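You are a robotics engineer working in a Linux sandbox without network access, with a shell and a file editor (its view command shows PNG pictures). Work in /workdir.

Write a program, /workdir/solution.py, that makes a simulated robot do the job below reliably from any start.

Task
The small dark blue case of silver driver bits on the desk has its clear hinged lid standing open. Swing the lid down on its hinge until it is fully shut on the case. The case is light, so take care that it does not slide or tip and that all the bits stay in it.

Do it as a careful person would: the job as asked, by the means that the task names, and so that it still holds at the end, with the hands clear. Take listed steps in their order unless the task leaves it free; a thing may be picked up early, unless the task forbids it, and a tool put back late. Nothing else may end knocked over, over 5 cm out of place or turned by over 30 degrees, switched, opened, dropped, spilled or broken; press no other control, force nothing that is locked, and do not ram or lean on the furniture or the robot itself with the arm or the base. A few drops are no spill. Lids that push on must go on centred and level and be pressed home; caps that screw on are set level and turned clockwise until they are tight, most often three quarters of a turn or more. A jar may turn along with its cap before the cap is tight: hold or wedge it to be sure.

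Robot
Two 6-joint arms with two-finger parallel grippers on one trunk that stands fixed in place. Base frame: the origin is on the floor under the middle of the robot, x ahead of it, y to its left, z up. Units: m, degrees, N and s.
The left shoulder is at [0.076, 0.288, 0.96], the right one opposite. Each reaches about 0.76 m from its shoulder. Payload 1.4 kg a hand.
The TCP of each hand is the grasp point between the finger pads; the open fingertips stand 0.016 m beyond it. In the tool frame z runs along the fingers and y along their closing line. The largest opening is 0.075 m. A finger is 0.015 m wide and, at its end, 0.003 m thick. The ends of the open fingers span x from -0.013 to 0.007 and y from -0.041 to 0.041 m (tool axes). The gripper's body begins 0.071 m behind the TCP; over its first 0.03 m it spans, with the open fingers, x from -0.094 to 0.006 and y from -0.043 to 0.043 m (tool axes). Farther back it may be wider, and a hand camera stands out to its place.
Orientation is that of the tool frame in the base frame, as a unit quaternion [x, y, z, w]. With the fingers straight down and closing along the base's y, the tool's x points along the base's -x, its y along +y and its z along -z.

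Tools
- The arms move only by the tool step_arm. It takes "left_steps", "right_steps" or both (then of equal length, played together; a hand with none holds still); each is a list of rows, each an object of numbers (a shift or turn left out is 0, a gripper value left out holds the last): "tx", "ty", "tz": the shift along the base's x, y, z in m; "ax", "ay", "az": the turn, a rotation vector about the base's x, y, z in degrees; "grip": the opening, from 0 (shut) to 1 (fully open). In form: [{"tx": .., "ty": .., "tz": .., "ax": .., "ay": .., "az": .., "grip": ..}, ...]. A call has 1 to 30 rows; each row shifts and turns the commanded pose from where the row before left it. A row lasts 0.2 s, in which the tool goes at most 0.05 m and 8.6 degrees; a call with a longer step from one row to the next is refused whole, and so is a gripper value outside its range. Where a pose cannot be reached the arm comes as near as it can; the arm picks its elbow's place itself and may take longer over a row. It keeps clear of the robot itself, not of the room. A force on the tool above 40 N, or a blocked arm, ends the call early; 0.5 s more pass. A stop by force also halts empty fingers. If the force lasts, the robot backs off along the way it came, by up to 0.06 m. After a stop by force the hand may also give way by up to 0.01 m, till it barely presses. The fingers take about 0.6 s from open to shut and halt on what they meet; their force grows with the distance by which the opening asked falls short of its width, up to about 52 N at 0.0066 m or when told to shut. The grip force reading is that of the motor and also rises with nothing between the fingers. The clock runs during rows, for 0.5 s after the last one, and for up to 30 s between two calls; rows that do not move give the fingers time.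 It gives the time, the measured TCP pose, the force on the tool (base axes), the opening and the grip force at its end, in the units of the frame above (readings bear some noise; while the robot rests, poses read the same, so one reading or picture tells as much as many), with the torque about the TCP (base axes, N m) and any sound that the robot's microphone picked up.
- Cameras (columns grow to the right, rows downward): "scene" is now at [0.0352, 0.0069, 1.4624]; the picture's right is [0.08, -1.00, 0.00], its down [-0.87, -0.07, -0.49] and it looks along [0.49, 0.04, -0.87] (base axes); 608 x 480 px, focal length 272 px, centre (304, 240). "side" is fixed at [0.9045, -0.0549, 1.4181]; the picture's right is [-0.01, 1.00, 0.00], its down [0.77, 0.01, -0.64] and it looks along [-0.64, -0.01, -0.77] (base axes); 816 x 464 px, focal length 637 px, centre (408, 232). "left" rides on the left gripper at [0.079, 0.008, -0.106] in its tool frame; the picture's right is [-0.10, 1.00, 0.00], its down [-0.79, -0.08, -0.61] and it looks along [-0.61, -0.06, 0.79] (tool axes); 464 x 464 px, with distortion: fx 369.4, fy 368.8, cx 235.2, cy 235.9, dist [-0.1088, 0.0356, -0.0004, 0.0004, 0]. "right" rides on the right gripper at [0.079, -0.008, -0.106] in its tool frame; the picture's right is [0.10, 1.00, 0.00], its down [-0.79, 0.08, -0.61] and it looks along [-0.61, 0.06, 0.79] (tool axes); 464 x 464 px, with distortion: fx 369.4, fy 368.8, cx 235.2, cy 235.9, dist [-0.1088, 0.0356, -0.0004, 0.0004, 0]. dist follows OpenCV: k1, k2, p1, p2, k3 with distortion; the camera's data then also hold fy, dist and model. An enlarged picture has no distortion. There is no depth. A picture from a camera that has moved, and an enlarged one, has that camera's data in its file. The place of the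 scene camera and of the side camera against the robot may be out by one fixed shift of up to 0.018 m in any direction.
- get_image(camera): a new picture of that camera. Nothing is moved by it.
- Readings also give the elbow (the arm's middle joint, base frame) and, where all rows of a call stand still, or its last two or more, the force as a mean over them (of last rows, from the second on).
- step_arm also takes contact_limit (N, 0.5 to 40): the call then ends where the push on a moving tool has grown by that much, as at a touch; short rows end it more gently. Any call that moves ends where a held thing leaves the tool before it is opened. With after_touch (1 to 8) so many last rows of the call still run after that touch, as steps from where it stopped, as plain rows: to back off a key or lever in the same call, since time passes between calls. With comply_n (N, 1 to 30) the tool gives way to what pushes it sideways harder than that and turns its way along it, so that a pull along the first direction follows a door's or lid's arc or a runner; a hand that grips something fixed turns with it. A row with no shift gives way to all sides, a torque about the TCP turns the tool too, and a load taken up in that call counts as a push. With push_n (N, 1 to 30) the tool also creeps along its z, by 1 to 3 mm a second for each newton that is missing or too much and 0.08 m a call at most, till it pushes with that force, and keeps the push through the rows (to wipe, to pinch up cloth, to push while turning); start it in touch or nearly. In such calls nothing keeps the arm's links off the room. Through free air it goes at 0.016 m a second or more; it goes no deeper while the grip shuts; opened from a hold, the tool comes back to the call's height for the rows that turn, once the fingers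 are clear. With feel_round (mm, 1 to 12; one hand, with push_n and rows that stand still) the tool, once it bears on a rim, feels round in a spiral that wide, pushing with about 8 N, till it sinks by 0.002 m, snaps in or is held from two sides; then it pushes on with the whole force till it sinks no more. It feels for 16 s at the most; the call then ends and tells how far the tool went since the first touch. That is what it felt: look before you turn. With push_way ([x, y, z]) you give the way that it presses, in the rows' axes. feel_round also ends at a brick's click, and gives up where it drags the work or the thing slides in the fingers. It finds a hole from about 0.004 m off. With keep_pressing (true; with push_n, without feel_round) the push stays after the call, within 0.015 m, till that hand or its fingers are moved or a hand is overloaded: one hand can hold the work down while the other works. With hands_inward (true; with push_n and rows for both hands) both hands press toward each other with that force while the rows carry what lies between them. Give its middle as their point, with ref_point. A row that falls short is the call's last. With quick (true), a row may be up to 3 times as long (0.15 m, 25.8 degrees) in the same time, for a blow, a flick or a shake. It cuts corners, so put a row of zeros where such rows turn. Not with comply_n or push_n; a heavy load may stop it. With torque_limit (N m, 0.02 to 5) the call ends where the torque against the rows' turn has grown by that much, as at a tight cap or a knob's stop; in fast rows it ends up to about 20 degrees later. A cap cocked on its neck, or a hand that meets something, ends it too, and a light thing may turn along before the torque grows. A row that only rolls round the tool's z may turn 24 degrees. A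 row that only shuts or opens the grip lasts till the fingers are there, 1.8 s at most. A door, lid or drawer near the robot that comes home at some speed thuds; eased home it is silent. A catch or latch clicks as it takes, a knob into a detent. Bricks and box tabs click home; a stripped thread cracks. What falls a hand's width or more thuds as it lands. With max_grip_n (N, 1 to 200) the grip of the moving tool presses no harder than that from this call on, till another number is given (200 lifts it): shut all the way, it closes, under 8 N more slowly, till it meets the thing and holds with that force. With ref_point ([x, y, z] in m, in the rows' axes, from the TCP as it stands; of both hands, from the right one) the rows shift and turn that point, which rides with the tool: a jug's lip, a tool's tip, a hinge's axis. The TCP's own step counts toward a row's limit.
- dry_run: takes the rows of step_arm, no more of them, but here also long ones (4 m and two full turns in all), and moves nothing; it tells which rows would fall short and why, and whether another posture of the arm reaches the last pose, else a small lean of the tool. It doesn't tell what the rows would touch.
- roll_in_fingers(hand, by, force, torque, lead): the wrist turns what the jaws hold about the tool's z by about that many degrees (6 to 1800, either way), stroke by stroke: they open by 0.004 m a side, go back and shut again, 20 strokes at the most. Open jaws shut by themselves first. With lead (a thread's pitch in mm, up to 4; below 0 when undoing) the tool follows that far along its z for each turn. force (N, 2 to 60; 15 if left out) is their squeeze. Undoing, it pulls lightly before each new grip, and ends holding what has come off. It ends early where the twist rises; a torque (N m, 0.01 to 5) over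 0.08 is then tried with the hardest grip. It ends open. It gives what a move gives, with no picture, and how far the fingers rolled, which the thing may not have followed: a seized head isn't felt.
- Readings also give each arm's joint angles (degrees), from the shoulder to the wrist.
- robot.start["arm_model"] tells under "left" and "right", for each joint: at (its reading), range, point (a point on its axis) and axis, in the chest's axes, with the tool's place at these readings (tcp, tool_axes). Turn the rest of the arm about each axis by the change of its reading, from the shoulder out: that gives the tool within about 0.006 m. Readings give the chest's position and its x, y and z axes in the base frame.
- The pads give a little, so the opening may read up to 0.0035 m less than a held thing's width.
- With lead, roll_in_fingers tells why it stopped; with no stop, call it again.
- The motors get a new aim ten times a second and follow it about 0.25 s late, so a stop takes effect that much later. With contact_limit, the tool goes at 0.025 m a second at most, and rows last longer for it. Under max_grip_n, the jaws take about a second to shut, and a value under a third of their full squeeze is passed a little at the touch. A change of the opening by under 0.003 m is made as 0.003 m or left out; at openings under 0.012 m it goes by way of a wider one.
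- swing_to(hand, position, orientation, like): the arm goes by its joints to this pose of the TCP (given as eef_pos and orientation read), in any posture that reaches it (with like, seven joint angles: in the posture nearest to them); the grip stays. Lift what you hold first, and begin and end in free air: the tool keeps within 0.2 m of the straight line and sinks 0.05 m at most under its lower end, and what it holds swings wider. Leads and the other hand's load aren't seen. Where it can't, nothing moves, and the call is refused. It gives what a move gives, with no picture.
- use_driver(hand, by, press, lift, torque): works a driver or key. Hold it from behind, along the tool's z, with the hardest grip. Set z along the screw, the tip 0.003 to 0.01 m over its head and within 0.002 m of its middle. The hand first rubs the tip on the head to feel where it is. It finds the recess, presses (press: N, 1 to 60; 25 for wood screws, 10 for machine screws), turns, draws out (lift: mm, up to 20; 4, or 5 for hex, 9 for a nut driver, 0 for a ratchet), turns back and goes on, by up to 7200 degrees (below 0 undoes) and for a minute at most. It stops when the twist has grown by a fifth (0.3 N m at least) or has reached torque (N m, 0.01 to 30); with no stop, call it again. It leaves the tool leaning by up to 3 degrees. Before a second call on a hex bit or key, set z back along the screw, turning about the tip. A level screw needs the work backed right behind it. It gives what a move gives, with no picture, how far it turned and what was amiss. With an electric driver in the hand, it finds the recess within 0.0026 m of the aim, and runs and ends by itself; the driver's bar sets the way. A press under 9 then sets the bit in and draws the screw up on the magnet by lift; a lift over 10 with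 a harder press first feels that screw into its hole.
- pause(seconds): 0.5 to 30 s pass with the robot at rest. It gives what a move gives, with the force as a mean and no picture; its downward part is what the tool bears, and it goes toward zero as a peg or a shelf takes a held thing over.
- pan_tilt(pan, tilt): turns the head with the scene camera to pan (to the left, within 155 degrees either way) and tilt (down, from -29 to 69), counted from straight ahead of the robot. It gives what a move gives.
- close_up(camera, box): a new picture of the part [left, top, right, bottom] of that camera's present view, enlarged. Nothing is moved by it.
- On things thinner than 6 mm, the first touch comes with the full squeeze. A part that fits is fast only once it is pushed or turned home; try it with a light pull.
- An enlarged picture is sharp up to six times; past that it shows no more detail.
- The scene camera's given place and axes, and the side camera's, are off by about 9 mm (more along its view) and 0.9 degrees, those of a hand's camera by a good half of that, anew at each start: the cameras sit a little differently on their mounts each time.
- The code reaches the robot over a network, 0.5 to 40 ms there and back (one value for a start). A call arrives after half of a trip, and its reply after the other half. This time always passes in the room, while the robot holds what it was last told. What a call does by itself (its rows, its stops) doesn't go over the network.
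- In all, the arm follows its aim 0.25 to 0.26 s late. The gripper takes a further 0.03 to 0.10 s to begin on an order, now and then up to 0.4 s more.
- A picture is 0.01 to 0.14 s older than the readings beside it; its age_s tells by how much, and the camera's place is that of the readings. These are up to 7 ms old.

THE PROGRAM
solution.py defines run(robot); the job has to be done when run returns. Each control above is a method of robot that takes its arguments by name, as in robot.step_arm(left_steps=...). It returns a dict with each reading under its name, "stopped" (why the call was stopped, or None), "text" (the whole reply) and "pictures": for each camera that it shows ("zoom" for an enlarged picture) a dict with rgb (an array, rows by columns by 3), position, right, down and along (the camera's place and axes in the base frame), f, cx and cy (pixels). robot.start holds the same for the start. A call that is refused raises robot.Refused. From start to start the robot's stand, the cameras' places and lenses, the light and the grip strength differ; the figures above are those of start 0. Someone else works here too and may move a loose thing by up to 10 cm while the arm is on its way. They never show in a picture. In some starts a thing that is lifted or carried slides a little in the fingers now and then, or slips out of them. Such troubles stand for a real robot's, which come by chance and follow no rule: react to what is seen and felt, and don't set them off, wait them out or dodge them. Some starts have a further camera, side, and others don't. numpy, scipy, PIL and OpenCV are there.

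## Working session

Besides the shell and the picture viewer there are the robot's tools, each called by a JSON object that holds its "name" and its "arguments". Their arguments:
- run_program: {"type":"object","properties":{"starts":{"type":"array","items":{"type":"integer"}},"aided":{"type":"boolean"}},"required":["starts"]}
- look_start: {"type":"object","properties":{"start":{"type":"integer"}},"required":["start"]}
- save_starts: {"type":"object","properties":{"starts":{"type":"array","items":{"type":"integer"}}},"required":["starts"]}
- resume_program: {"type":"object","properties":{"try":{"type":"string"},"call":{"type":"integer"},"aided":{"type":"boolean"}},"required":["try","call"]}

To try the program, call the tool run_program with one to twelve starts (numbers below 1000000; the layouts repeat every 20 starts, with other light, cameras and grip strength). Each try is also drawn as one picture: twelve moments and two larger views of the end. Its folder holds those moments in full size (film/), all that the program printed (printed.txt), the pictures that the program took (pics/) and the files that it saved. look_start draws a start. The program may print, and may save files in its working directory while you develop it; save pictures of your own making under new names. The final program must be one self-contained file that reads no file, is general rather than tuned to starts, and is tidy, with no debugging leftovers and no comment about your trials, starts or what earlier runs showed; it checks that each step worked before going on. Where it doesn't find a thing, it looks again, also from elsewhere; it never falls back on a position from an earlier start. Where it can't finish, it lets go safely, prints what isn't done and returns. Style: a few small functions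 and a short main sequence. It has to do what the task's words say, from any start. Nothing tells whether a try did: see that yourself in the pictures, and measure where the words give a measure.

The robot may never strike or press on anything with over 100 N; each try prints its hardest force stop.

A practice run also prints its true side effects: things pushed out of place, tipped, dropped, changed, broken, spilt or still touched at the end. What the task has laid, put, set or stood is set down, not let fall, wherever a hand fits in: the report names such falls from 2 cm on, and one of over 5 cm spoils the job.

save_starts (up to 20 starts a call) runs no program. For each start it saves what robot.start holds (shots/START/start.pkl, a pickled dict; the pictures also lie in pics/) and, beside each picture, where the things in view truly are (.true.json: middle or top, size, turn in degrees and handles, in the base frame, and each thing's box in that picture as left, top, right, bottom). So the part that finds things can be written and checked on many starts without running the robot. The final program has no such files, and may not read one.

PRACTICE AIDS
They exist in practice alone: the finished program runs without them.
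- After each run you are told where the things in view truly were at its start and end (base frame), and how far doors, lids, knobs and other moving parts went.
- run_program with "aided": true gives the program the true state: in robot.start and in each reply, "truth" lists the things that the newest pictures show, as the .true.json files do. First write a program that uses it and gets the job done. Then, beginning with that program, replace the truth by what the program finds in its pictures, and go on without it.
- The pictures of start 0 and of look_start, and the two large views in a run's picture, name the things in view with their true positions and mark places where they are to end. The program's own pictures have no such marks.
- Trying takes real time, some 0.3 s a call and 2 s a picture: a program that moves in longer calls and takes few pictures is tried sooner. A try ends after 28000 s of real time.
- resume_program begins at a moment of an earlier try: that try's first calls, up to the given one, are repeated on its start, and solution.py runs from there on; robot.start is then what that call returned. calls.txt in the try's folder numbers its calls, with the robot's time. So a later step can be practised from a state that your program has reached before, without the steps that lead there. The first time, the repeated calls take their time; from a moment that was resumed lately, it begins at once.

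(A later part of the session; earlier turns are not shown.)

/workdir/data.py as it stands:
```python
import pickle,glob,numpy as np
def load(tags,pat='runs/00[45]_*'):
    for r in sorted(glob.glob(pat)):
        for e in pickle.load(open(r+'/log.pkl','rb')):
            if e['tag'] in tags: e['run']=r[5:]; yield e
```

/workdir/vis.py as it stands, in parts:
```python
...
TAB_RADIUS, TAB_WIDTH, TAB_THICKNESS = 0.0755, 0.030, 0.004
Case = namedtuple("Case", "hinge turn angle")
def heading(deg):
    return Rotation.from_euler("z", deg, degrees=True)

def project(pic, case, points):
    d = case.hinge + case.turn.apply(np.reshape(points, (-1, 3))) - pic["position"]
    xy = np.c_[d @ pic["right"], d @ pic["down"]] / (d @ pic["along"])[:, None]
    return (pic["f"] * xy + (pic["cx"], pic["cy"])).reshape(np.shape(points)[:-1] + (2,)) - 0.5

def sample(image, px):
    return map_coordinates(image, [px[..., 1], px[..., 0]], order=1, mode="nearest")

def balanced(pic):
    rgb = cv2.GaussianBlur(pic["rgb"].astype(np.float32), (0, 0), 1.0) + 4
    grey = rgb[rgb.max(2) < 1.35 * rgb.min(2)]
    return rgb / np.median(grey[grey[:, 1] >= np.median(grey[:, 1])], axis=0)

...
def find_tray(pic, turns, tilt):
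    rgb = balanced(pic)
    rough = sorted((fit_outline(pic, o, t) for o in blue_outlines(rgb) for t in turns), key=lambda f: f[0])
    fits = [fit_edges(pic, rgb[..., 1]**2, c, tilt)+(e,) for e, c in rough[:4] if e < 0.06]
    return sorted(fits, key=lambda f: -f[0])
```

View /workdir/a.png

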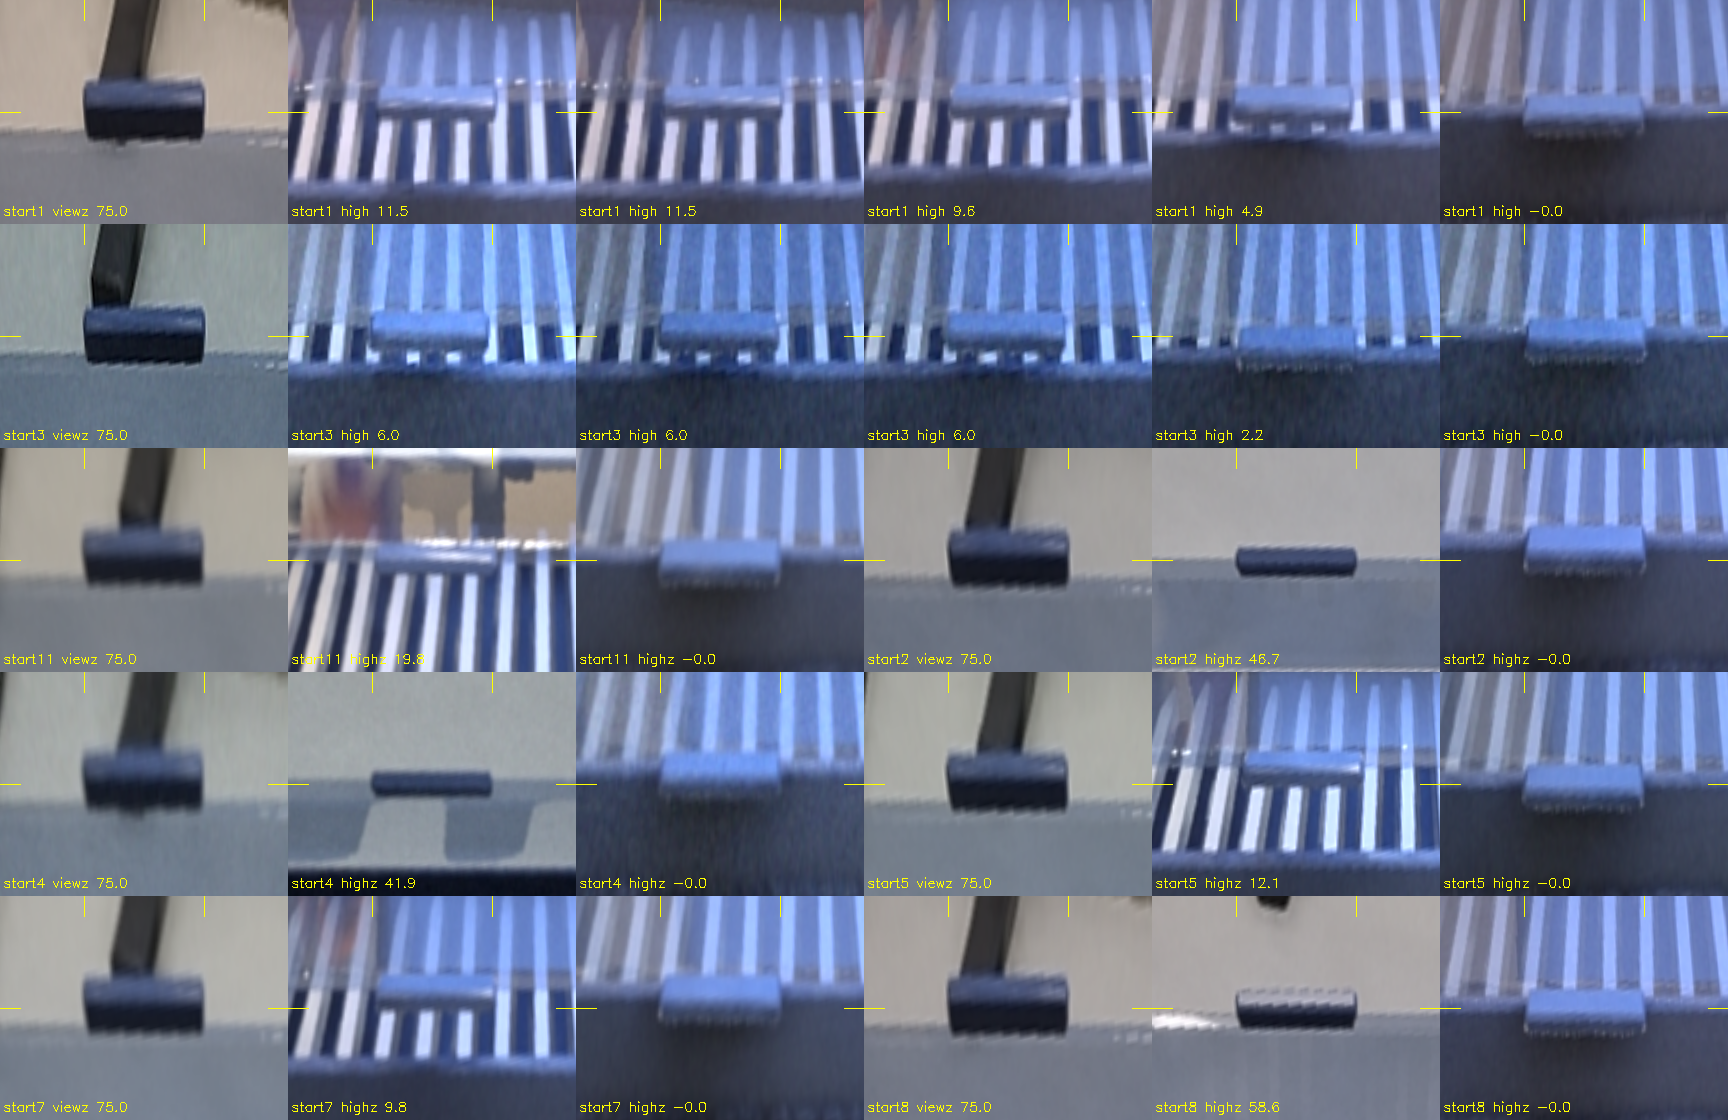

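```bash
cd /workdir; cat >> vis.py <<'E'

def tab_point(angle):
    a = np.radians(angle)
    return TAB_RADIUS * np.stack([-np.cos(a), 0 * a, np.sin(a)], -1)

def find_tab(pic, case, play=3, full=False):
    angles = np.arange(-8, 112, 0.25)
    across = np.arange(-45, 46)
    px = project(pic, case, tab_point(angles)[:, None] + np.outer(across, [0, 0.001, 0]))
    rgb = np.log(balanced(pic))
    strip = np.dstack([sample(rgb[..., k], px) for k in range(3)])
    def score(shift):
        bar = strip[:, np.abs(across - shift) <= 12]
        colour = bar.mean(1, keepdims=True)
        def spread(part):
            return np.sqrt(((part - colour) ** 2).mean((1, 2)))
        flanks = [spread(strip[:, np.abs(across - shift - side) <= 5]) for side in (-23, 23)]
        return np.minimum(*flanks) - 1.5 * spread(bar)
    scores = np.array([score(s) for s in range(-play, play + 1)])
    sm = uniform_filter1d(scores, 14, axis=1)
    i, j = np.unravel_index(sm.argmax(), sm.shape)
    if full: return angles, scores[i], sm[i]
    return sm[i, j], angles[j], i - play
E
cat > t4.py <<'E'
from vis import *
from data import load
rows=[]
for e in load(['viewz','highz','high','scenez']):
    pic=e['pic'];a,piv,ax=e['truth']
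    s,c,r=find_tray(pic,[heading(14)],3 if e['tag']!='scenez' else .1)[0]
    st,ang,sh=find_tab(pic,c)
    A,raw,sm=find_tab(pic,c,full=True)
    other=sm[np.abs(A-ang)>10].max()
    j=np.argmax(sm);lo=j
    while raw[lo]>st/2 and lo>0: lo-=1
    flip=Case(c.hinge+c.turn.apply([-.072,0,0]),c.turn*heading(180),None)
    rows.append((a,'%-12s %-7s true %5.1f est %5.1f low %5.1f  strength %.2f other %.2f shift %d flipped %.2f'%(e['run'],e['tag'],a,ang,A[lo],st,other,sh,find_tab(pic,flip)[0])))
for r in sorted(rows):print(r[1])
E
python3 t4.py
```

```text
004_start1   high    true  -0.0 est  47.0 low  41.2  strength 1.68 other 0.41 shift -2 flipped 1.68
004_start3   high    true  -0.0 est  44.0 low  40.5  strength 0.80 other 0.09 shift -3 flipped 0.96
005_start11  highz   true  -0.0 est   0.2 low  -1.8  strength 0.22 other 0.01 shift 1 flipped 0.01
005_start2   highz   true  -0.0 est   2.0 low   0.0  strength 0.25 other 0.00 shift 1 flipped 0.01
005_start4   highz   true  -0.0 est   1.8 low  -0.5  strength 0.19 other 0.00 shift 1 flipped 0.01
005_start5   highz   true  -0.0 est   0.2 low  -1.8  strength 0.24 other 0.00 shift -1 flipped 0.01
005_start7   highz   true  -0.0 est   1.8 low  -0.2  strength 0.19 other 0.00 shift 1 flipped 0.01
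005_start8   highz   true  -0.0 est   0.2 low  -1.8  strength 0.23 other 0.00 shift 1 flipped 0.01
004_start3   high    true   2.2 est  58.2 low  54.0  strength 1.09 other 0.16 shift -3 flipped 1.20
004_start1   high    true   4.9 est  69.0 low  61.5  strength 1.68 other 0.88 shift 0 flipped 1.11
004_start3   high    true   6.0 est  57.5 low  52.0  strength 1.57 other 0.38 shift -3 flipped 1.62
004_start3   high    true   6.0 est  60.5 low  56.2  strength 1.07 other 0.21 shift -3 flipped 1.15
004_start3   high    true   6.0 est  60.8 low  56.2  strength 1.17 other 0.22 shift -3 flipped 1.30
004_start1   high    true   9.6 est  69.8 low  62.2  strength 1.69 other 0.95 shift -1 flipped 0.85
005_start7   highz   true   9.8 est  11.2 low   9.2  strength 0.35 other 0.00 shift 1 flipped 0.01
004_start1   high    true  11.5 est  69.5 low  61.8  strength 1.69 other 0.95 shift -1 flipped 0.96
004_start1   high    true  11.5 est  70.0 low  62.5  strength 1.67 other 0.97 shift -1 flipped 0.86
005_start5   highz   true  12.1 est  13.8 low  11.8  strength 0.33 other 0.02 shift 0 flipped 0.07
005_start11  highz   true  19.8 est  19.8 low  18.0  strength 0.20 other 0.02 shift -3 flipped 0.01
005_start4   highz   true  41.9 est  42.0 low  40.2  strength 0.54 other 0.00 shift 2 flipped 0.48
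005_start2   highz   true  46.7 est  46.5 low  44.5  strength 0.70 other 0.03 shift 0 flipped 0.75
005_start8   highz   true  58.6 est  57.8 low  56.0  strength 0.88 other 0.03 shift -1 flipped 1.31
004_start1   scenez  true  75.0 est  76.5 low  74.2  strength 0.52 other 0.01 shift -1 flipped 0.01
004_start1   viewz   true  75.0 est  74.0 low  71.8  strength 1.52 other 0.03 shift 1 flipped 0.02
004_start3   scenez  true  75.0 est  75.5 low  73.2  strength 0.55 other 0.02 shift 0 flipped 0.02
004_start3   viewz   true  75.0 est  74.0 low  71.8  strength 1.48 other 0.01 shift -1 flipped 0.03
005_start11  scenez  true  75.0 est  76.2 low  74.2  strength 0.50 other 0.01 shift 0 flipped 0.03
005_start11  viewz   true  75.0 est  74.5 low  72.2  strength 1.24 other 0.03 shift 0 flipped 0.02
005_start2   scenez  true  75.0 est  76.0 low  73.8  strength 0.55 other -0.00 shift 0 flipped 0.00
005_start2   viewz   true  75.0 est  74.2 low  72.0  strength 1.38 other 0.02 shift 0 flipped 0.01
005_start4   scenez  true  75.0 est  76.0 low  74.0  strength 0.59 other 0.04 shift 0 flipped 0.04
005_start4   viewz   true  75.0 est  74.5 low  72.2  strength 1.28 other 0.03 shift 1 flipped 0.01
005_start5   scenez  true  75.0 est  77.2 low  75.2  strength 0.47 other 0.02 shift 0 flipped 0.03
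005_start5   viewz   true  75.0 est  74.2 low  72.0  strength 1.38 other 0.04 shift 1 flipped 0.02
005_start7   scenez  true  75.0 est  76.0 low  74.0  strength 0.58 other 0.01 shift -1 flipped 0.02
005_start7   viewz   true  75.0 est  74.2 low  72.0  strength 1.29 other 0.01 shift 1 flipped 0.01
005_start8   scenez  true  75.0 est  75.8 low  73.5  strength 0.48 other 0.01 shift 1 flipped 0.03
005_start8   viewz   true  75.0 est  74.2 low  72.0  strength 1.37 other 0.03 shift 1 flipped 0.01
```

```bash
cd /workdir && ls && cat solution.py && cat vis.py
```

```text
a.png
b.png
data.py
kin.py
m0.png
m12.png
m18.png
m6.png
mont.py
pics
runs
shots
showlog.py
solution.py
start0
sumstart.py
t1.py
t2.py
t3.py
t4.py
vis.py
import numpy as np, cv2, pickle
from scipy.spatial.transform import Rotation as R
np.set_printoptions(precision=4,suppress=True,linewidth=200)
UP=np.array([0,0,1.])
def tool(yaw,th):
    y,t=np.radians([yaw,th]);f=np.array([np.cos(y),np.sin(y),0]);l=np.array([-f[1],f[0],0])
    z=f*np.sin(t)-UP*np.cos(t)
    return R.from_matrix(np.c_[np.cross(l,z),l,z])
def proj(p, X):
    d=np.array(X)-p['position']
    z=d@p['along']
    return np.array([p['cx']+p['f']*(d@p['right'])/z, p['cy']+p['f']*(d@p['down'])/z])
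class Arm:
    def __init__(s,robot,hand):
        s.robot,s.hand=robot,hand
        s.p=np.array(robot.start[hand+'_eef_pos']);s.r=R.from_quat(robot.start[hand+'_orientation'])
    def move(s,p,r,step=.025,turn=5,grip=None,**kw):
        d=p-s.p;w=(r*s.r.inv()).as_rotvec(degrees=True)
        n=int(np.ceil(max(np.linalg.norm(d)/step,np.linalg.norm(w)/turn,1)))
        row=dict(zip(('tx','ty','tz','ax','ay','az'),map(float,np.r_[d,w]/n)))
        if grip is not None: row['grip']=grip
        o=s.robot.step_arm(**{s.hand+'_steps':[row]*n},**kw)
        s.p,s.r=p,r
        h=s.hand;s.m=np.array(o[h+'_eef_pos'])
        print('t',o['time_s'],'cmd',p,'err',s.m-p,'F',o[h+'_force'],o['stopped'],o.get('heard'),[l for l in o['text'].split('\n') if 'reach' in l],truth(o))
        return o
def truth(o):
    t={x['name']:x for x in o['truth']}
    l=t.get('driver bit case lid',{})
    return l.get('now'),l.get('pivot'),l.get('axis')
def run(robot):
    s=robot.start
    log=[]
    A=Arm(robot,'right');B=Arm(robot,'left')
    B.move(np.array([.28,.27,.99]),tool(0,0));o=A.move(np.array([.28,-.27,.99]),tool(0,0))
    o=robot.pan_tilt(pan=0,tilt=50);print(o['pictures'].keys())
    def snap(tag,cam,box=None):
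        i=robot.close_up(camera=cam,box=box) if box else robot.get_image(camera=cam)
        log.append(dict(tag=tag,pic=list(i['pictures'].values())[0],truth=truth(i),o={k:v for k,v in o.items() if k not in('truth','pictures')}));print(tag,truth(i))
        return i
    i=snap('scene','scene')
    i=snap('scenez','scene',[204,161,404,319])
    _,piv,ax=truth(i)
    piv=np.array(piv);yaw=np.degrees(np.arctan2(-ax[0],ax[1]))
    F=R.from_euler('z',yaw,degrees=True)
    th=45;T=tool(yaw,th)
    def at(f,z,T=T): return piv+F.apply([f,0,z])-T.apply([.007,0,.016])
    o=A.move(np.array([.32,piv[1]-.07,.97]),tool(yaw,15))
    T2=tool(yaw,30)
    def views(high=True):
        nonlocal o
        if high:
            o=A.move(at(-.14,.11,T2),T2,grip=1);snap('highz','right',[70,0,430,360])
        o=A.move(at(-.135,.04),T,grip=1);snap('lowz','right',[90,0,410,320]);snap('lowzz','right',[170,50,330,210])
    o=A.move(at(-.14,.11,T2),T2);snap('viewz','right',[70,0,430,360])
    o=A.move(at(-.02,.11),T,grip=0);snap('hover','right',[100,0,400,300])
    L=.075;sv=.018;dirn=np.array([np.sin(np.radians(th)),-np.cos(np.radians(th))])
    def tip(a):
        e=np.array([-np.cos(np.radians(a)),np.sin(np.radians(a))])
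        return L*e+sv*dirn if a>90-th else (L-sv)*e
    o=A.move(at(.015,.075),T,step=.01)
    rng=np.random.default_rng(int(s['head pan, tilt'][1]*10))
    stop=rng.choice([65,55,45,38,32])
    for a in (88,75,60,45,35):
        if a>stop: o=A.move(at(*tip(a)),T,step=.005)
    o=A.move(at(*tip(stop)),T,step=.005)
    o=A.move(A.p+[0.005,0,.045],T);views()
    o=A.move(at(-.1,.11),T,grip=0);o=A.move(at(-.02,.10),T)
    for a in (60,45,35,rng.uniform(17,27)):
        o=A.move(at(*tip(a)),T,step=.005)
    o=A.move(A.p+[0.005,0,.045],T);views(False)
    o=A.move(at(-.057,.05),T,grip=0)
    o=A.move(at(-.057,.012),T,step=.008)
    for k in range(9):
        o=A.move(A.p+F.apply([-.0008,0,-.003]),T)
    o=A.move(A.p+[0.012,0,.055],T);views()
    pickle.dump(log,open('log.pkl','wb'))
import itertools
from collections import namedtuple
import cv2
import numpy as np
from scipy.ndimage import map_coordinates, uniform_filter1d
from scipy.optimize import least_squares
from scipy.spatial.transform import Rotation

CORNERS = np.array(list(itertools.product((-0.072, 0.0), (-0.062, 0.062), (-0.022, -0.002))))
TAB_RADIUS, TAB_WIDTH, TAB_THICKNESS = 0.0755, 0.030, 0.004
Case = namedtuple("Case", "hinge turn angle")

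def heading(deg):
    return Rotation.from_euler("z", deg, degrees=True)

def project(pic, case, points):
    d = case.hinge + case.turn.apply(np.reshape(points, (-1, 3))) - pic["position"]
    xy = np.c_[d @ pic["right"], d @ pic["down"]] / (d @ pic["along"])[:, None]
    return (pic["f"] * xy + (pic["cx"], pic["cy"])).reshape(np.shape(points)[:-1] + (2,)) - 0.5

def sample(image, px):
    return map_coordinates(image, [px[..., 1], px[..., 0]], order=1, mode="nearest")

def balanced(pic):
    rgb = cv2.GaussianBlur(pic["rgb"].astype(np.float32), (0, 0), 1.0) + 4
    grey = rgb[rgb.max(2) < 1.35 * rgb.min(2)]
    return rgb / np.median(grey[grey[:, 1] >= np.median(grey[:, 1])], axis=0)

def blue_outlines(rgb):
    blue = np.log(rgb[..., 2] / rgb[..., 0]) * (rgb[..., 1] < 0.6)
    for level in (0.2, 0.28, 0.36, 0.46):
        mask = cv2.morphologyEx((blue > level).astype(np.uint8), cv2.MORPH_CLOSE, np.ones((3, 3)))
        for c in cv2.findContours(mask, cv2.RETR_EXTERNAL, cv2.CHAIN_APPROX_SIMPLE)[0]:
            if cv2.contourArea(c) > 600:
                yield cv2.convexHull(c)[:, 0].astype(float)

def fit_outline(pic, outline, turn):
    ways = np.array([[np.cos(a), np.sin(a)] for a in np.radians(range(0, 360, 15))]).T
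    extent = (outline @ ways).max(0)
    size = np.ptp(outline, axis=0).max()
    u, v = ((outline.max(0) + outline.min(0)) / 2 - (pic["cx"], pic["cy"])) / pic["f"]
    middle = pic["position"] + (pic["along"] + u * pic["right"] + v * pic["down"]) * 0.135 * pic["f"] / size
    def placed(x):
        t = heading(x[3]) * turn
        return Case(middle + x[:3] / 1000 - t.apply(CORNERS.mean(0)), t, None)
    fit = least_squares(lambda x: ((project(pic, placed(x), CORNERS) @ ways).max(0) - extent) / size,
                        np.zeros(4), loss="soft_l1", f_scale=0.02, x_scale='jac', max_nfev=25)
    return np.abs(fit.fun).mean(), placed(fit.x)

def fit_edges(pic, light, case, tilt):
    for search in (0.008, 0.004, 0.002):
        px = project(pic, case, CORNERS)
        ring = cv2.convexHull(px.astype(np.float32), returnPoints=False)[:, 0]
        points, normals = [], []
        for a, b in zip(ring, np.roll(ring, -1)):
            d = px[b] - px[a]
            for t in np.linspace(0.1, 0.9, 2 + int(np.linalg.norm(CORNERS[b] - CORNERS[a]) / 0.006)):
                points.append(CORNERS[a] + t * (CORNERS[b] - CORNERS[a]))
                normals.append(np.array([d[1], -d[0]]) / np.linalg.norm(d))
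        points, normals = np.array(points), np.array(normals)
        scale = pic["f"] / ((case.hinge - pic["position"]) @ pic["along"])
        steps = np.arange(-search * scale - 1, search * scale + 1, 0.25)
        lines = project(pic, case, points)[:, None] + steps[:, None] * normals[:, None]
        rise = sample(light, lines + 1.5*normals[:, None]) - sample(light, lines - 1.5*normals[:, None])
        edge, strong = lines[np.arange(len(lines)), rise.argmax(1)], rise.max(1) > 0.12
        def placed(x, start=case):
            return start._replace(hinge=start.hinge + x[:3] / 1000, turn=Rotation.from_rotvec(x[3:], degrees=True) * start.turn)
        def misfit(x):
            c = placed(x)
            gaps = ((project(pic, c, points) - edge) * normals).sum(1)
            return np.r_[gaps[strong], c.turn.apply([0, 0, 1])[:2] / np.radians(tilt), x*1e-3]
        fit = least_squares(misfit, np.zeros(6), loss="soft_l1", f_scale=0.5, max_nfev=20)
        case = placed(fit.x)
    return (np.abs(fit.fun[:-8]) < 1 + 0.0005 * scale).sum() / len(points), case

def find_tray(pic, turns, tilt):
    rgb = balanced(pic)
    rough = sorted((fit_outline(pic, o, t) for o in blue_outlines(rgb) for t in turns), key=lambda f: f[0])
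    fits = [fit_edges(pic, rgb[..., 1]**2, c, tilt)+(e,) for e, c in rough[:4] if e < 0.06]
    return sorted(fits, key=lambda f: -f[0])

def tab_point(angle):
    a = np.radians(angle)
    return TAB_RADIUS * np.stack([-np.cos(a), 0 * a, np.sin(a)], -1)

def find_tab(pic, case, play=3, full=False):
    angles = np.arange(-8, 112, 0.25)
    across = np.arange(-45, 46)
    px = project(pic, case, tab_point(angles)[:, None] + np.outer(across, [0, 0.001, 0]))
    rgb = np.log(balanced(pic))
    strip = np.dstack([sample(rgb[..., k], px) for k in range(3)])
    def score(shift):
        bar = strip[:, np.abs(across - shift) <= 12]
        colour = bar.mean(1, keepdims=True)
        def spread(part):
            return np.sqrt(((part - colour) ** 2).mean((1, 2)))
        flanks = [spread(strip[:, np.abs(across - shift - side) <= 5]) for side in (-23, 23)]
        return np.minimum(*flanks) - 1.5 * spread(bar)
    scores = np.array([score(s) for s in range(-play, play + 1)])
    sm = uniform_filter1d(scores, 14, axis=1)
    i, j = np.unravel_index(sm.argmax(), sm.shape)
    if full: return angles, scores[i], sm[i]
    return sm[i, j], angles[j], i - play
```

```bash
cd /workdir && cat data.py t2.py t3.py t4.py mont.py; ls runs
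```

```text
import pickle,glob,numpy as np
def load(tags,pat='runs/00[45]_*'):
    for r in sorted(glob.glob(pat)):
        for e in pickle.load(open(r+'/log.pkl','rb')):
            if e['tag'] in tags: e['run']=r[5:]; yield e
from vis import *
from data import load
import sys,time
np.set_printoptions(precision=1,suppress=True,linewidth=200,floatmode='fixed')
for e in load(sys.argv[1].split(',')):
    pic=e['pic'];a,piv,ax=e['truth'];t=time.time()
    scene=e['tag'].startswith('scene')
    fits=find_tray(pic,[heading(y) for y in ((-60,0,60) if scene else (14,))],.1 if scene else 3)
    if not fits: print(e['run'],e['tag'],a,'NONE');continue
    s,c,r=fits[0]
    E=c.turn*heading(14).inv()
    tcp=np.array(e['o']['right_eef_pos'])
    lev=tcp+E.inv().apply(c.hinge-tcp)
    print('%-12s %-7s %5.1f'%(e['run'],e['tag'],a),'sup %.2f rough %.3f'%(s,r),'pos',(c.hinge-piv)*1000,'rot',E.as_rotvec(degrees=True),'' if scene else 'lev %s'%((lev-piv)*1000),[round(float(f[0]),2) for f in fits[1:]],'%.1fs'%(time.time()-t))
from vis import *
from data import load
ims=[]
for e in load(['viewz','highz','high']):
    pic=e['pic'];a,piv,ax=e['truth']
    if 'dist' in pic and a>12: continue
    s,c,r=find_tray(pic,[heading(14)],3)[0]
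    al=np.radians(np.arange(a+14,a-14,-.125));l=np.arange(-.036,.036,.00025)
    P=np.stack(np.broadcast_arrays(-TAB_RADIUS*np.cos(al)[:,None],-l[None],TAB_RADIUS*np.sin(al)[:,None]),-1)
    px=project(pic,c,P)
    im=np.dstack([sample(pic['rgb'][...,k].astype(float),px) for k in (2,1,0)])
    im=np.ascontiguousarray(np.clip(im*(1.7 if a<22 else 1),0,255).astype(np.uint8))[:224]
    for x in (144-60,144+60): cv2.line(im,(x,0),(x,20),(0,255,255))
    cv2.line(im,(0,112),(20,112),(0,255,255));cv2.line(im,(268,112),(288,112),(0,255,255))
    cv2.putText(im,f"{e['run'][4:]} {e['tag']} {a}",(3,215),0,.45,(0,255,255),1);ims.append(im)
while len(ims)%6:ims.append(ims[0]*0)
cv2.imwrite('a.png',np.vstack([np.hstack(ims[i:i+6]) for i in range(0,len(ims),6)]))
from vis import *
from data import load
rows=[]
for e in load(['viewz','highz','high','scenez']):
    pic=e['pic'];a,piv,ax=e['truth']
    s,c,r=find_tray(pic,[heading(14)],3 if e['tag']!='scenez' else .1)[0]
    st,ang,sh=find_tab(pic,c)
    A,raw,sm=find_tab(pic,c,full=True)
    other=sm[np.abs(A-ang)>10].max()
    j=np.argmax(sm);lo=j
    while raw[lo]>st/2 and lo>0: lo-=1
    flip=Case(c.hinge+c.turn.apply([-.072,0,0]),c.turn*heading(180),None)
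    rows.append((a,'%-12s %-7s true %5.1f est %5.1f low %5.1f  strength %.2f other %.2f shift %d flipped %.2f'%(e['run'],e['tag'],a,ang,A[lo],st,other,sh,find_tab(pic,flip)[0])))
for r in sorted(rows):print(r[1])
import sys,cv2,numpy as np,os
out,cols,w=sys.argv[1],int(sys.argv[2]),int(sys.argv[3]);ims=[]
for f in sys.argv[4:]:
    im=cv2.imread(f);h=int(w*im.shape[0]/im.shape[1]) if not ims else ims[0].shape[0]
    im=cv2.resize(im,(w,h),interpolation=cv2.INTER_AREA);cv2.putText(im,f.replace('runs/','').replace('/pics','')[-28:-4],(3,14),0,.45,(0,255,255),1);ims.append(im)
while len(ims)%cols:ims.append(ims[0]*0)
cv2.imwrite(out,np.vstack([np.hstack(ims[i:i+cols]) for i in range(0,len(ims),cols)]))
002_start0
003_start0
004_start1
004_start3
005_start11
005_start2
005_start4
005_start5
005_start7
005_start8
```

```bash
cd /workdir && python3 t4.py; ls runs/005_start2 runs/005_start2/pics; cat runs/005_start2/printed.txt | cut -c1-220 | tail -40
```

```text
004_start1   high    true  -0.0 est  47.0 low  41.2  strength 1.68 other 0.41 shift -2 flipped 1.68
004_start3   high    true  -0.0 est  44.0 low  40.5  strength 0.80 other 0.09 shift -3 flipped 0.96
005_start11  highz   true  -0.0 est   0.2 low  -1.8  strength 0.22 other 0.01 shift 1 flipped 0.01
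005_start2   highz   true  -0.0 est   2.0 low   0.0  strength 0.25 other 0.00 shift 1 flipped 0.01
005_start4   highz   true  -0.0 est   1.8 low  -0.5  strength 0.19 other 0.00 shift 1 flipped 0.01
005_start5   highz   true  -0.0 est   0.2 low  -1.8  strength 0.24 other 0.00 shift -1 flipped 0.01
005_start7   highz   true  -0.0 est   1.8 low  -0.2  strength 0.19 other 0.00 shift 1 flipped 0.01
005_start8   highz   true  -0.0 est   0.2 low  -1.8  strength 0.23 other 0.00 shift 1 flipped 0.01
004_start3   high    true   2.2 est  58.2 low  54.0  strength 1.09 other 0.16 shift -3 flipped 1.20
004_start1   high    true   4.9 est  69.0 low  61.5  strength 1.68 other 0.88 shift 0 flipped 1.11
004_start3   high    true   6.0 est  57.5 low  52.0  strength 1.57 other 0.38 shift -3 flipped 1.62
004_start3   high    true   6.0 est  60.5 low  56.2  strength 1.07 other 0.21 shift -3 flipped 1.15
004_start3   high    true   6.0 est  60.8 low  56.2  strength 1.17 other 0.22 shift -3 flipped 1.30
004_start1   high    true   9.6 est  69.8 low  62.2  strength 1.69 other 0.95 shift -1 flipped 0.85
005_start7   highz   true   9.8 est  11.2 low   9.2  strength 0.35 other 0.00 shift 1 flipped 0.01
004_start1   high    true  11.5 est  69.5 low  61.8  strength 1.69 other 0.95 shift -1 flipped 0.96
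004_start1   high    true  11.5 est  70.0 low  62.5  strength 1.67 other 0.97 shift -1 flipped 0.86
005_start5   highz   true  12.1 est  13.8 low  11.8  strength 0.33 other 0.02 shift 0 flipped 0.07
005_start11  highz   true  19.8 est  19.8 low  18.0  strength 0.20 other 0.02 shift -3 flipped 0.01
005_start4   highz   true  41.9 est  42.0 low  40.2  strength 0.54 other 0.00 shift 2 flipped 0.48
005_start2   highz   true  46.7 est  46.5 low  44.5  strength 0.70 other 0.03 shift 0 flipped 0.75
005_start8   highz   true  58.6 est  57.8 low  56.0  strength 0.88 other 0.03 shift -1 flipped 1.31
004_start1   scenez  true  75.0 est  76.5 low  74.2  strength 0.52 other 0.01 shift -1 flipped 0.01
004_start1   viewz   true  75.0 est  74.0 low  71.8  strength 1.52 other 0.03 shift 1 flipped 0.02
004_start3   scenez  true  75.0 est  75.5 low  73.2  strength 0.55 other 0.02 shift 0 flipped 0.02
004_start3   viewz   true  75.0 est  74.0 low  71.8  strength 1.48 other 0.01 shift -1 flipped 0.03
005_start11  scenez  true  75.0 est  76.2 low  74.2  strength 0.50 other 0.01 shift 0 flipped 0.03
005_start11  viewz   true  75.0 est  74.5 low  72.2  strength 1.24 other 0.03 shift 0 flipped 0.02
005_start2   scenez  true  75.0 est  76.0 low  73.8  strength 0.55 other -0.00 shift 0 flipped 0.00
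005_start2   viewz   true  75.0 est  74.2 low  72.0  strength 1.38 other 0.02 shift 0 flipped 0.01
005_start4   scenez  true  75.0 est  76.0 low  74.0  strength 0.59 other 0.04 shift 0 flipped 0.04
005_start4   viewz   true  75.0 est  74.5 low  72.2  strength 1.28 other 0.03 shift 1 flipped 0.01
005_start5   scenez  true  75.0 est  77.2 low  75.2  strength 0.47 other 0.02 shift 0 flipped 0.03
005_start5   viewz   true  75.0 est  74.2 low  72.0  strength 1.38 other 0.04 shift 1 flipped 0.02
005_start7   scenez  true  75.0 est  76.0 low  74.0  strength 0.58 other 0.01 shift -1 flipped 0.02
005_start7   viewz   true  75.0 est  74.2 low  72.0  strength 1.29 other 0.01 shift 1 flipped 0.01
005_start8   scenez  true  75.0 est  75.8 low  73.5  strength 0.48 other 0.01 shift 1 flipped 0.03
005_start8   viewz   true  75.0 est  74.2 low  72.0  strength 1.37 other 0.03 shift 1 flipped 0.01
runs/005_start2:
calls.txt
film
film.png
log.pkl
pics
printed.txt
solution.py

runs/005_start2/pics:
000_left.json
000_left.png
000_right.json
000_right.png
000_scene.json
000_scene.png
000_side.json
000_side.png
004_scene.json
004_scene.png
005_zoom.json
005_zoom.png
008_zoom.json
008_zoom.png
011_zoom.json
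011_zoom.png
020_zoom.json
020_zoom.png
022_zoom.json
022_zoom.png
023_zoom.json
023_zoom.png
034_zoom.json
034_zoom.png
035_zoom.json
035_zoom.png
052_zoom.json
052_zoom.png
054_zoom.json
054_zoom.png
055_zoom.json
055_zoom.png
t 10.0 cmd [ 0.5644 -0.0163  0.8983] err [-0.0045  0.0015  0.002 ] F [-6.3, -3.4, 0.4] None None [] (75.0, [0.59, -0.01, 0.772], [-0.24, 0.97, 0.0])
hover (75.0, [0.59, -0.01, 0.772], [-0.24, 0.97, 0.0])
t 11.6 cmd [ 0.5984 -0.0079  0.8633] err [-0.0019  0.0002  0.0042] F [-11.8, -7.2, -1.1] None None [] (75.0, [0.59, -0.01, 0.772], [-0.24, 0.97, 0.0])
t 12.7 cmd [ 0.5936 -0.0091  0.8505] err [0.0003 0.0014 0.0059] F [6.1, 3.9, 0.9] None None [] (75.0, [0.59, -0.01, 0.772], [-0.24, 0.97, 0.0])
t 14.0 cmd [ 0.5773 -0.0131  0.848 ] err [-0.     -0.0023 -0.0075] F [9.3, 5.0, -1.5] None None [] (65.8, [0.59, -0.01, 0.772], [-0.24, 0.97, 0.0])
t 15.3 cmd [ 0.5598 -0.0175  0.8405] err [-0.0005 -0.0016 -0.0077] F [6.5, 2.9, -1.0] None None [] (51.8, [0.59, -0.01, 0.772], [-0.24, 0.97, 0.0])
t 16.2 cmd [ 0.5544 -0.0188  0.837 ] err [-0.0011 -0.0015 -0.0079] F [6.0, 2.7, -1.7] None None [] (46.7, [0.59, -0.01, 0.772], [-0.24, 0.97, 0.0])
t 17.1 cmd [ 0.5594 -0.0188  0.882 ] err [-0.0021 -0.0018 -0.0114] F [-0.1, -0.3, -2.5] None None [] (46.7, [0.59, -0.01, 0.772], [-0.24, 0.97, 0.0])
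t 18.6 cmd [ 0.4522 -0.0441  0.8994] err [ 0.0039 -0.0006 -0.0037] F [3.4, 0.6, -1.0] None None [] (46.7, [0.59, -0.01, 0.772], [-0.24, 0.97, 0.0])
highz (46.7, [0.59, -0.01, 0.772], [-0.24, 0.97, 0.0])
t 19.9 cmd [ 0.4528 -0.044   0.8283] err [0.0033 0.0023 0.0064] F [3.6, 2.9, 1.2] None None [] (46.7, [0.59, -0.01, 0.772], [-0.24, 0.97, 0.0])
lowz (46.7, [0.59, -0.01, 0.772], [-0.24, 0.97, 0.0])
lowzz (46.7, [0.59, -0.01, 0.772], [-0.24, 0.97, 0.0])
t 21.3 cmd [ 0.4867 -0.0355  0.8983] err [-0.0024 -0.0002 -0.0089] F [-1.0, 0.3, -2.0] None None [] (46.7, [0.59, -0.01, 0.772], [-0.24, 0.97, 0.0])
t 22.6 cmd [ 0.5644 -0.0163  0.8883] err [-0.001   0.0013  0.0046] F [-7.6, -4.4, -0.1] None None [] (46.7, [0.59, -0.01, 0.772], [-0.24, 0.97, 0.0])
t 25.1 cmd [ 0.5598 -0.0175  0.8405] err [0.001  0.002  0.0092] F [0.7, -0.1, 1.6] None None [] (46.7, [0.59, -0.01, 0.772], [-0.24, 0.97, 0.0])
t 26.4 cmd [ 0.5447 -0.0212  0.8286] err [-0.0014 -0.0019 -0.0077] F [5.4, 2.2, -0.8] None None [] (33.2, [0.59, -0.01, 0.772], [-0.24, 0.97, 0.0])
t 27.3 cmd [ 0.5385 -0.0227  0.821 ] err [-0.0004 -0.0025 -0.0071] F [4.5, 3.1, -0.3] None None [] (24.0, [0.59, -0.01, 0.772], [-0.24, 0.97, 0.0])
t 28.6 cmd [ 0.5313 -0.0245  0.8062] err [-0.0003 -0.0014 -0.0033] F [3.4, 1.7, 0.0] None None [] (11.6, [0.59, -0.01, 0.772], [-0.24, 0.97, 0.0])
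t 29.5 cmd [ 0.5363 -0.0245  0.8512] err [-0.0025 -0.0008 -0.0109] F [-0.7, -1.2, -3.3] None None [] (11.6, [0.59, -0.01, 0.772], [-0.24, 0.97, 0.0])
t 30.9 cmd [ 0.4528 -0.044   0.8283] err [-0.0006 -0.0017 -0.0046] F [6.0, 4.7, -2.2] None None [] (11.6, [0.59, -0.01, 0.772], [-0.24, 0.97, 0.0])
lowz (11.6, [0.59, -0.01, 0.772], [-0.24, 0.97, 0.0])
lowzz (11.6, [0.59, -0.01, 0.772], [-0.24, 0.97, 0.0])
t 32.2 cmd [ 0.5285 -0.0252  0.8383] err [-0.0015  0.0014  0.0045] F [-7.3, -4.2, 0.5] None None [] (11.6, [0.59, -0.01, 0.772], [-0.24, 0.97, 0.0])
t 33.7 cmd [ 0.5285 -0.0252  0.8003] err [0.0005 0.0028 0.0067] F [-0.5, 0.4, 1.5] None None [] (11.6, [0.59, -0.01, 0.772], [-0.24, 0.97, 0.0])
t 34.4 cmd [ 0.5277 -0.0254  0.7973] err [0.0004 0.0026 0.0076] F [-0.5, 0.5, 2.4] None None [] (11.6, [0.59, -0.01, 0.772], [-0.24, 0.97, 0.0])
t 35.1 cmd [ 0.5269 -0.0256  0.7943] err [0.0012 0.0031 0.0078] F [0.0, 0.7, 2.2] None None [] (10.9, [0.59, -0.01, 0.772], [-0.24, 0.97, 0.0])
t 35.8 cmd [ 0.5262 -0.0258  0.7913] err [0.0012 0.0028 0.009 ] F [0.1, 0.6, 2.8] None None [] (9.3, [0.59, -0.01, 0.772], [-0.24, 0.97, 0.0])
t 36.5 cmd [ 0.5254 -0.026   0.7883] err [0.0015 0.0025 0.0082] F [0.0, 0.3, 2.1] None None [] (5.5, [0.59, -0.01, 0.772], [-0.24, 0.97, 0.0])
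t 37.2 cmd [ 0.5246 -0.0262  0.7853] err [0.001  0.0022 0.0071] F [1.9, 1.3, 1.3] None None [] (1.4, [0.59, -0.01, 0.772], [-0.24, 0.97, 0.0])
t 38.0 cmd [ 0.5238 -0.0264  0.7823] err [0.0015 0.0026 0.0085] F [0.3, 1.2, 2.3] None thud [] (-0.0, [0.59, -0.01, 0.772], [-0.24, 0.97, 0.0])
t 38.7 cmd [ 0.5231 -0.0266  0.7793] err [0.0032 0.0034 0.0112] F [-0.3, 0.3, 2.2] None None [] (-0.0, [0.59, -0.01, 0.772], [-0.24, 0.97, 0.0])
t 39.4 cmd [ 0.5223 -0.0268  0.7763] err [0.0055 0.0052 0.0141] F [2.3, 2.2, 1.9] None None [] (-0.0, [0.59, -0.01, 0.772], [-0.24, 0.97, 0.0])
t 40.1 cmd [ 0.5215 -0.0269  0.7733] err [0.008  0.0055 0.0167] F [-1.0, -0.5, 4.1] None None [] (-0.0, [0.59, -0.01, 0.772], [-0.24, 0.97, 0.0])
t 41.2 cmd [ 0.5335 -0.0269  0.8283] err [-0.0038 -0.0001 -0.0095] F [0.4, 0.3, -3.1] None None [] (-0.0, [0.59, -0.01, 0.772], [-0.24, 0.97, 0.0])
t 42.7 cmd [ 0.4522 -0.0441  0.8994] err [ 0.0001 -0.0015 -0.0076] F [-3.7, -2.8, -3.0] None None [] (-0.0, [0.59, -0.01, 0.772], [-0.24, 0.97, 0.0])
highz (-0.0, [0.59, -0.01, 0.772], [-0.24, 0.97, 0.0])
t 44.0 cmd [ 0.4528 -0.044   0.8283] err [0.0019 0.0017 0.0056] F [1.3, 0.3, 2.7] None None [] (-0.0, [0.59, -0.01, 0.772], [-0.24, 0.97, 0.0])
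lowz (-0.0, [0.59, -0.01, 0.772], [-0.24, 0.97, 0.0])
lowzz (-0.0, [0.59, -0.01, 0.772], [-0.24, 0.97, 0.0])
```

View /workdir/start0/pics/000_scene.png

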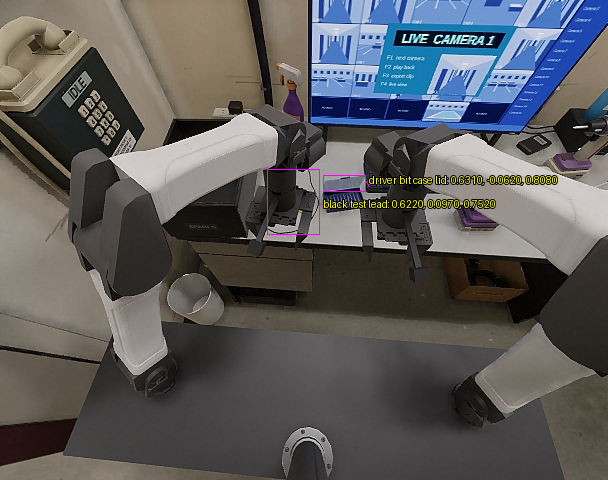

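```bash
cd /workdir && python3 mont.py b.png 3 464 runs/005_start2/pics/005_zoom.png runs/005_start2/pics/008_zoom.png runs/005_start2/pics/011_zoom.png runs/005_start2/pics/020_zoom.png runs/005_start2/pics/052_zoom.png runs/005_start2/pics/055_zoom.png; python3 t3.py
```

```text
(no output)
```

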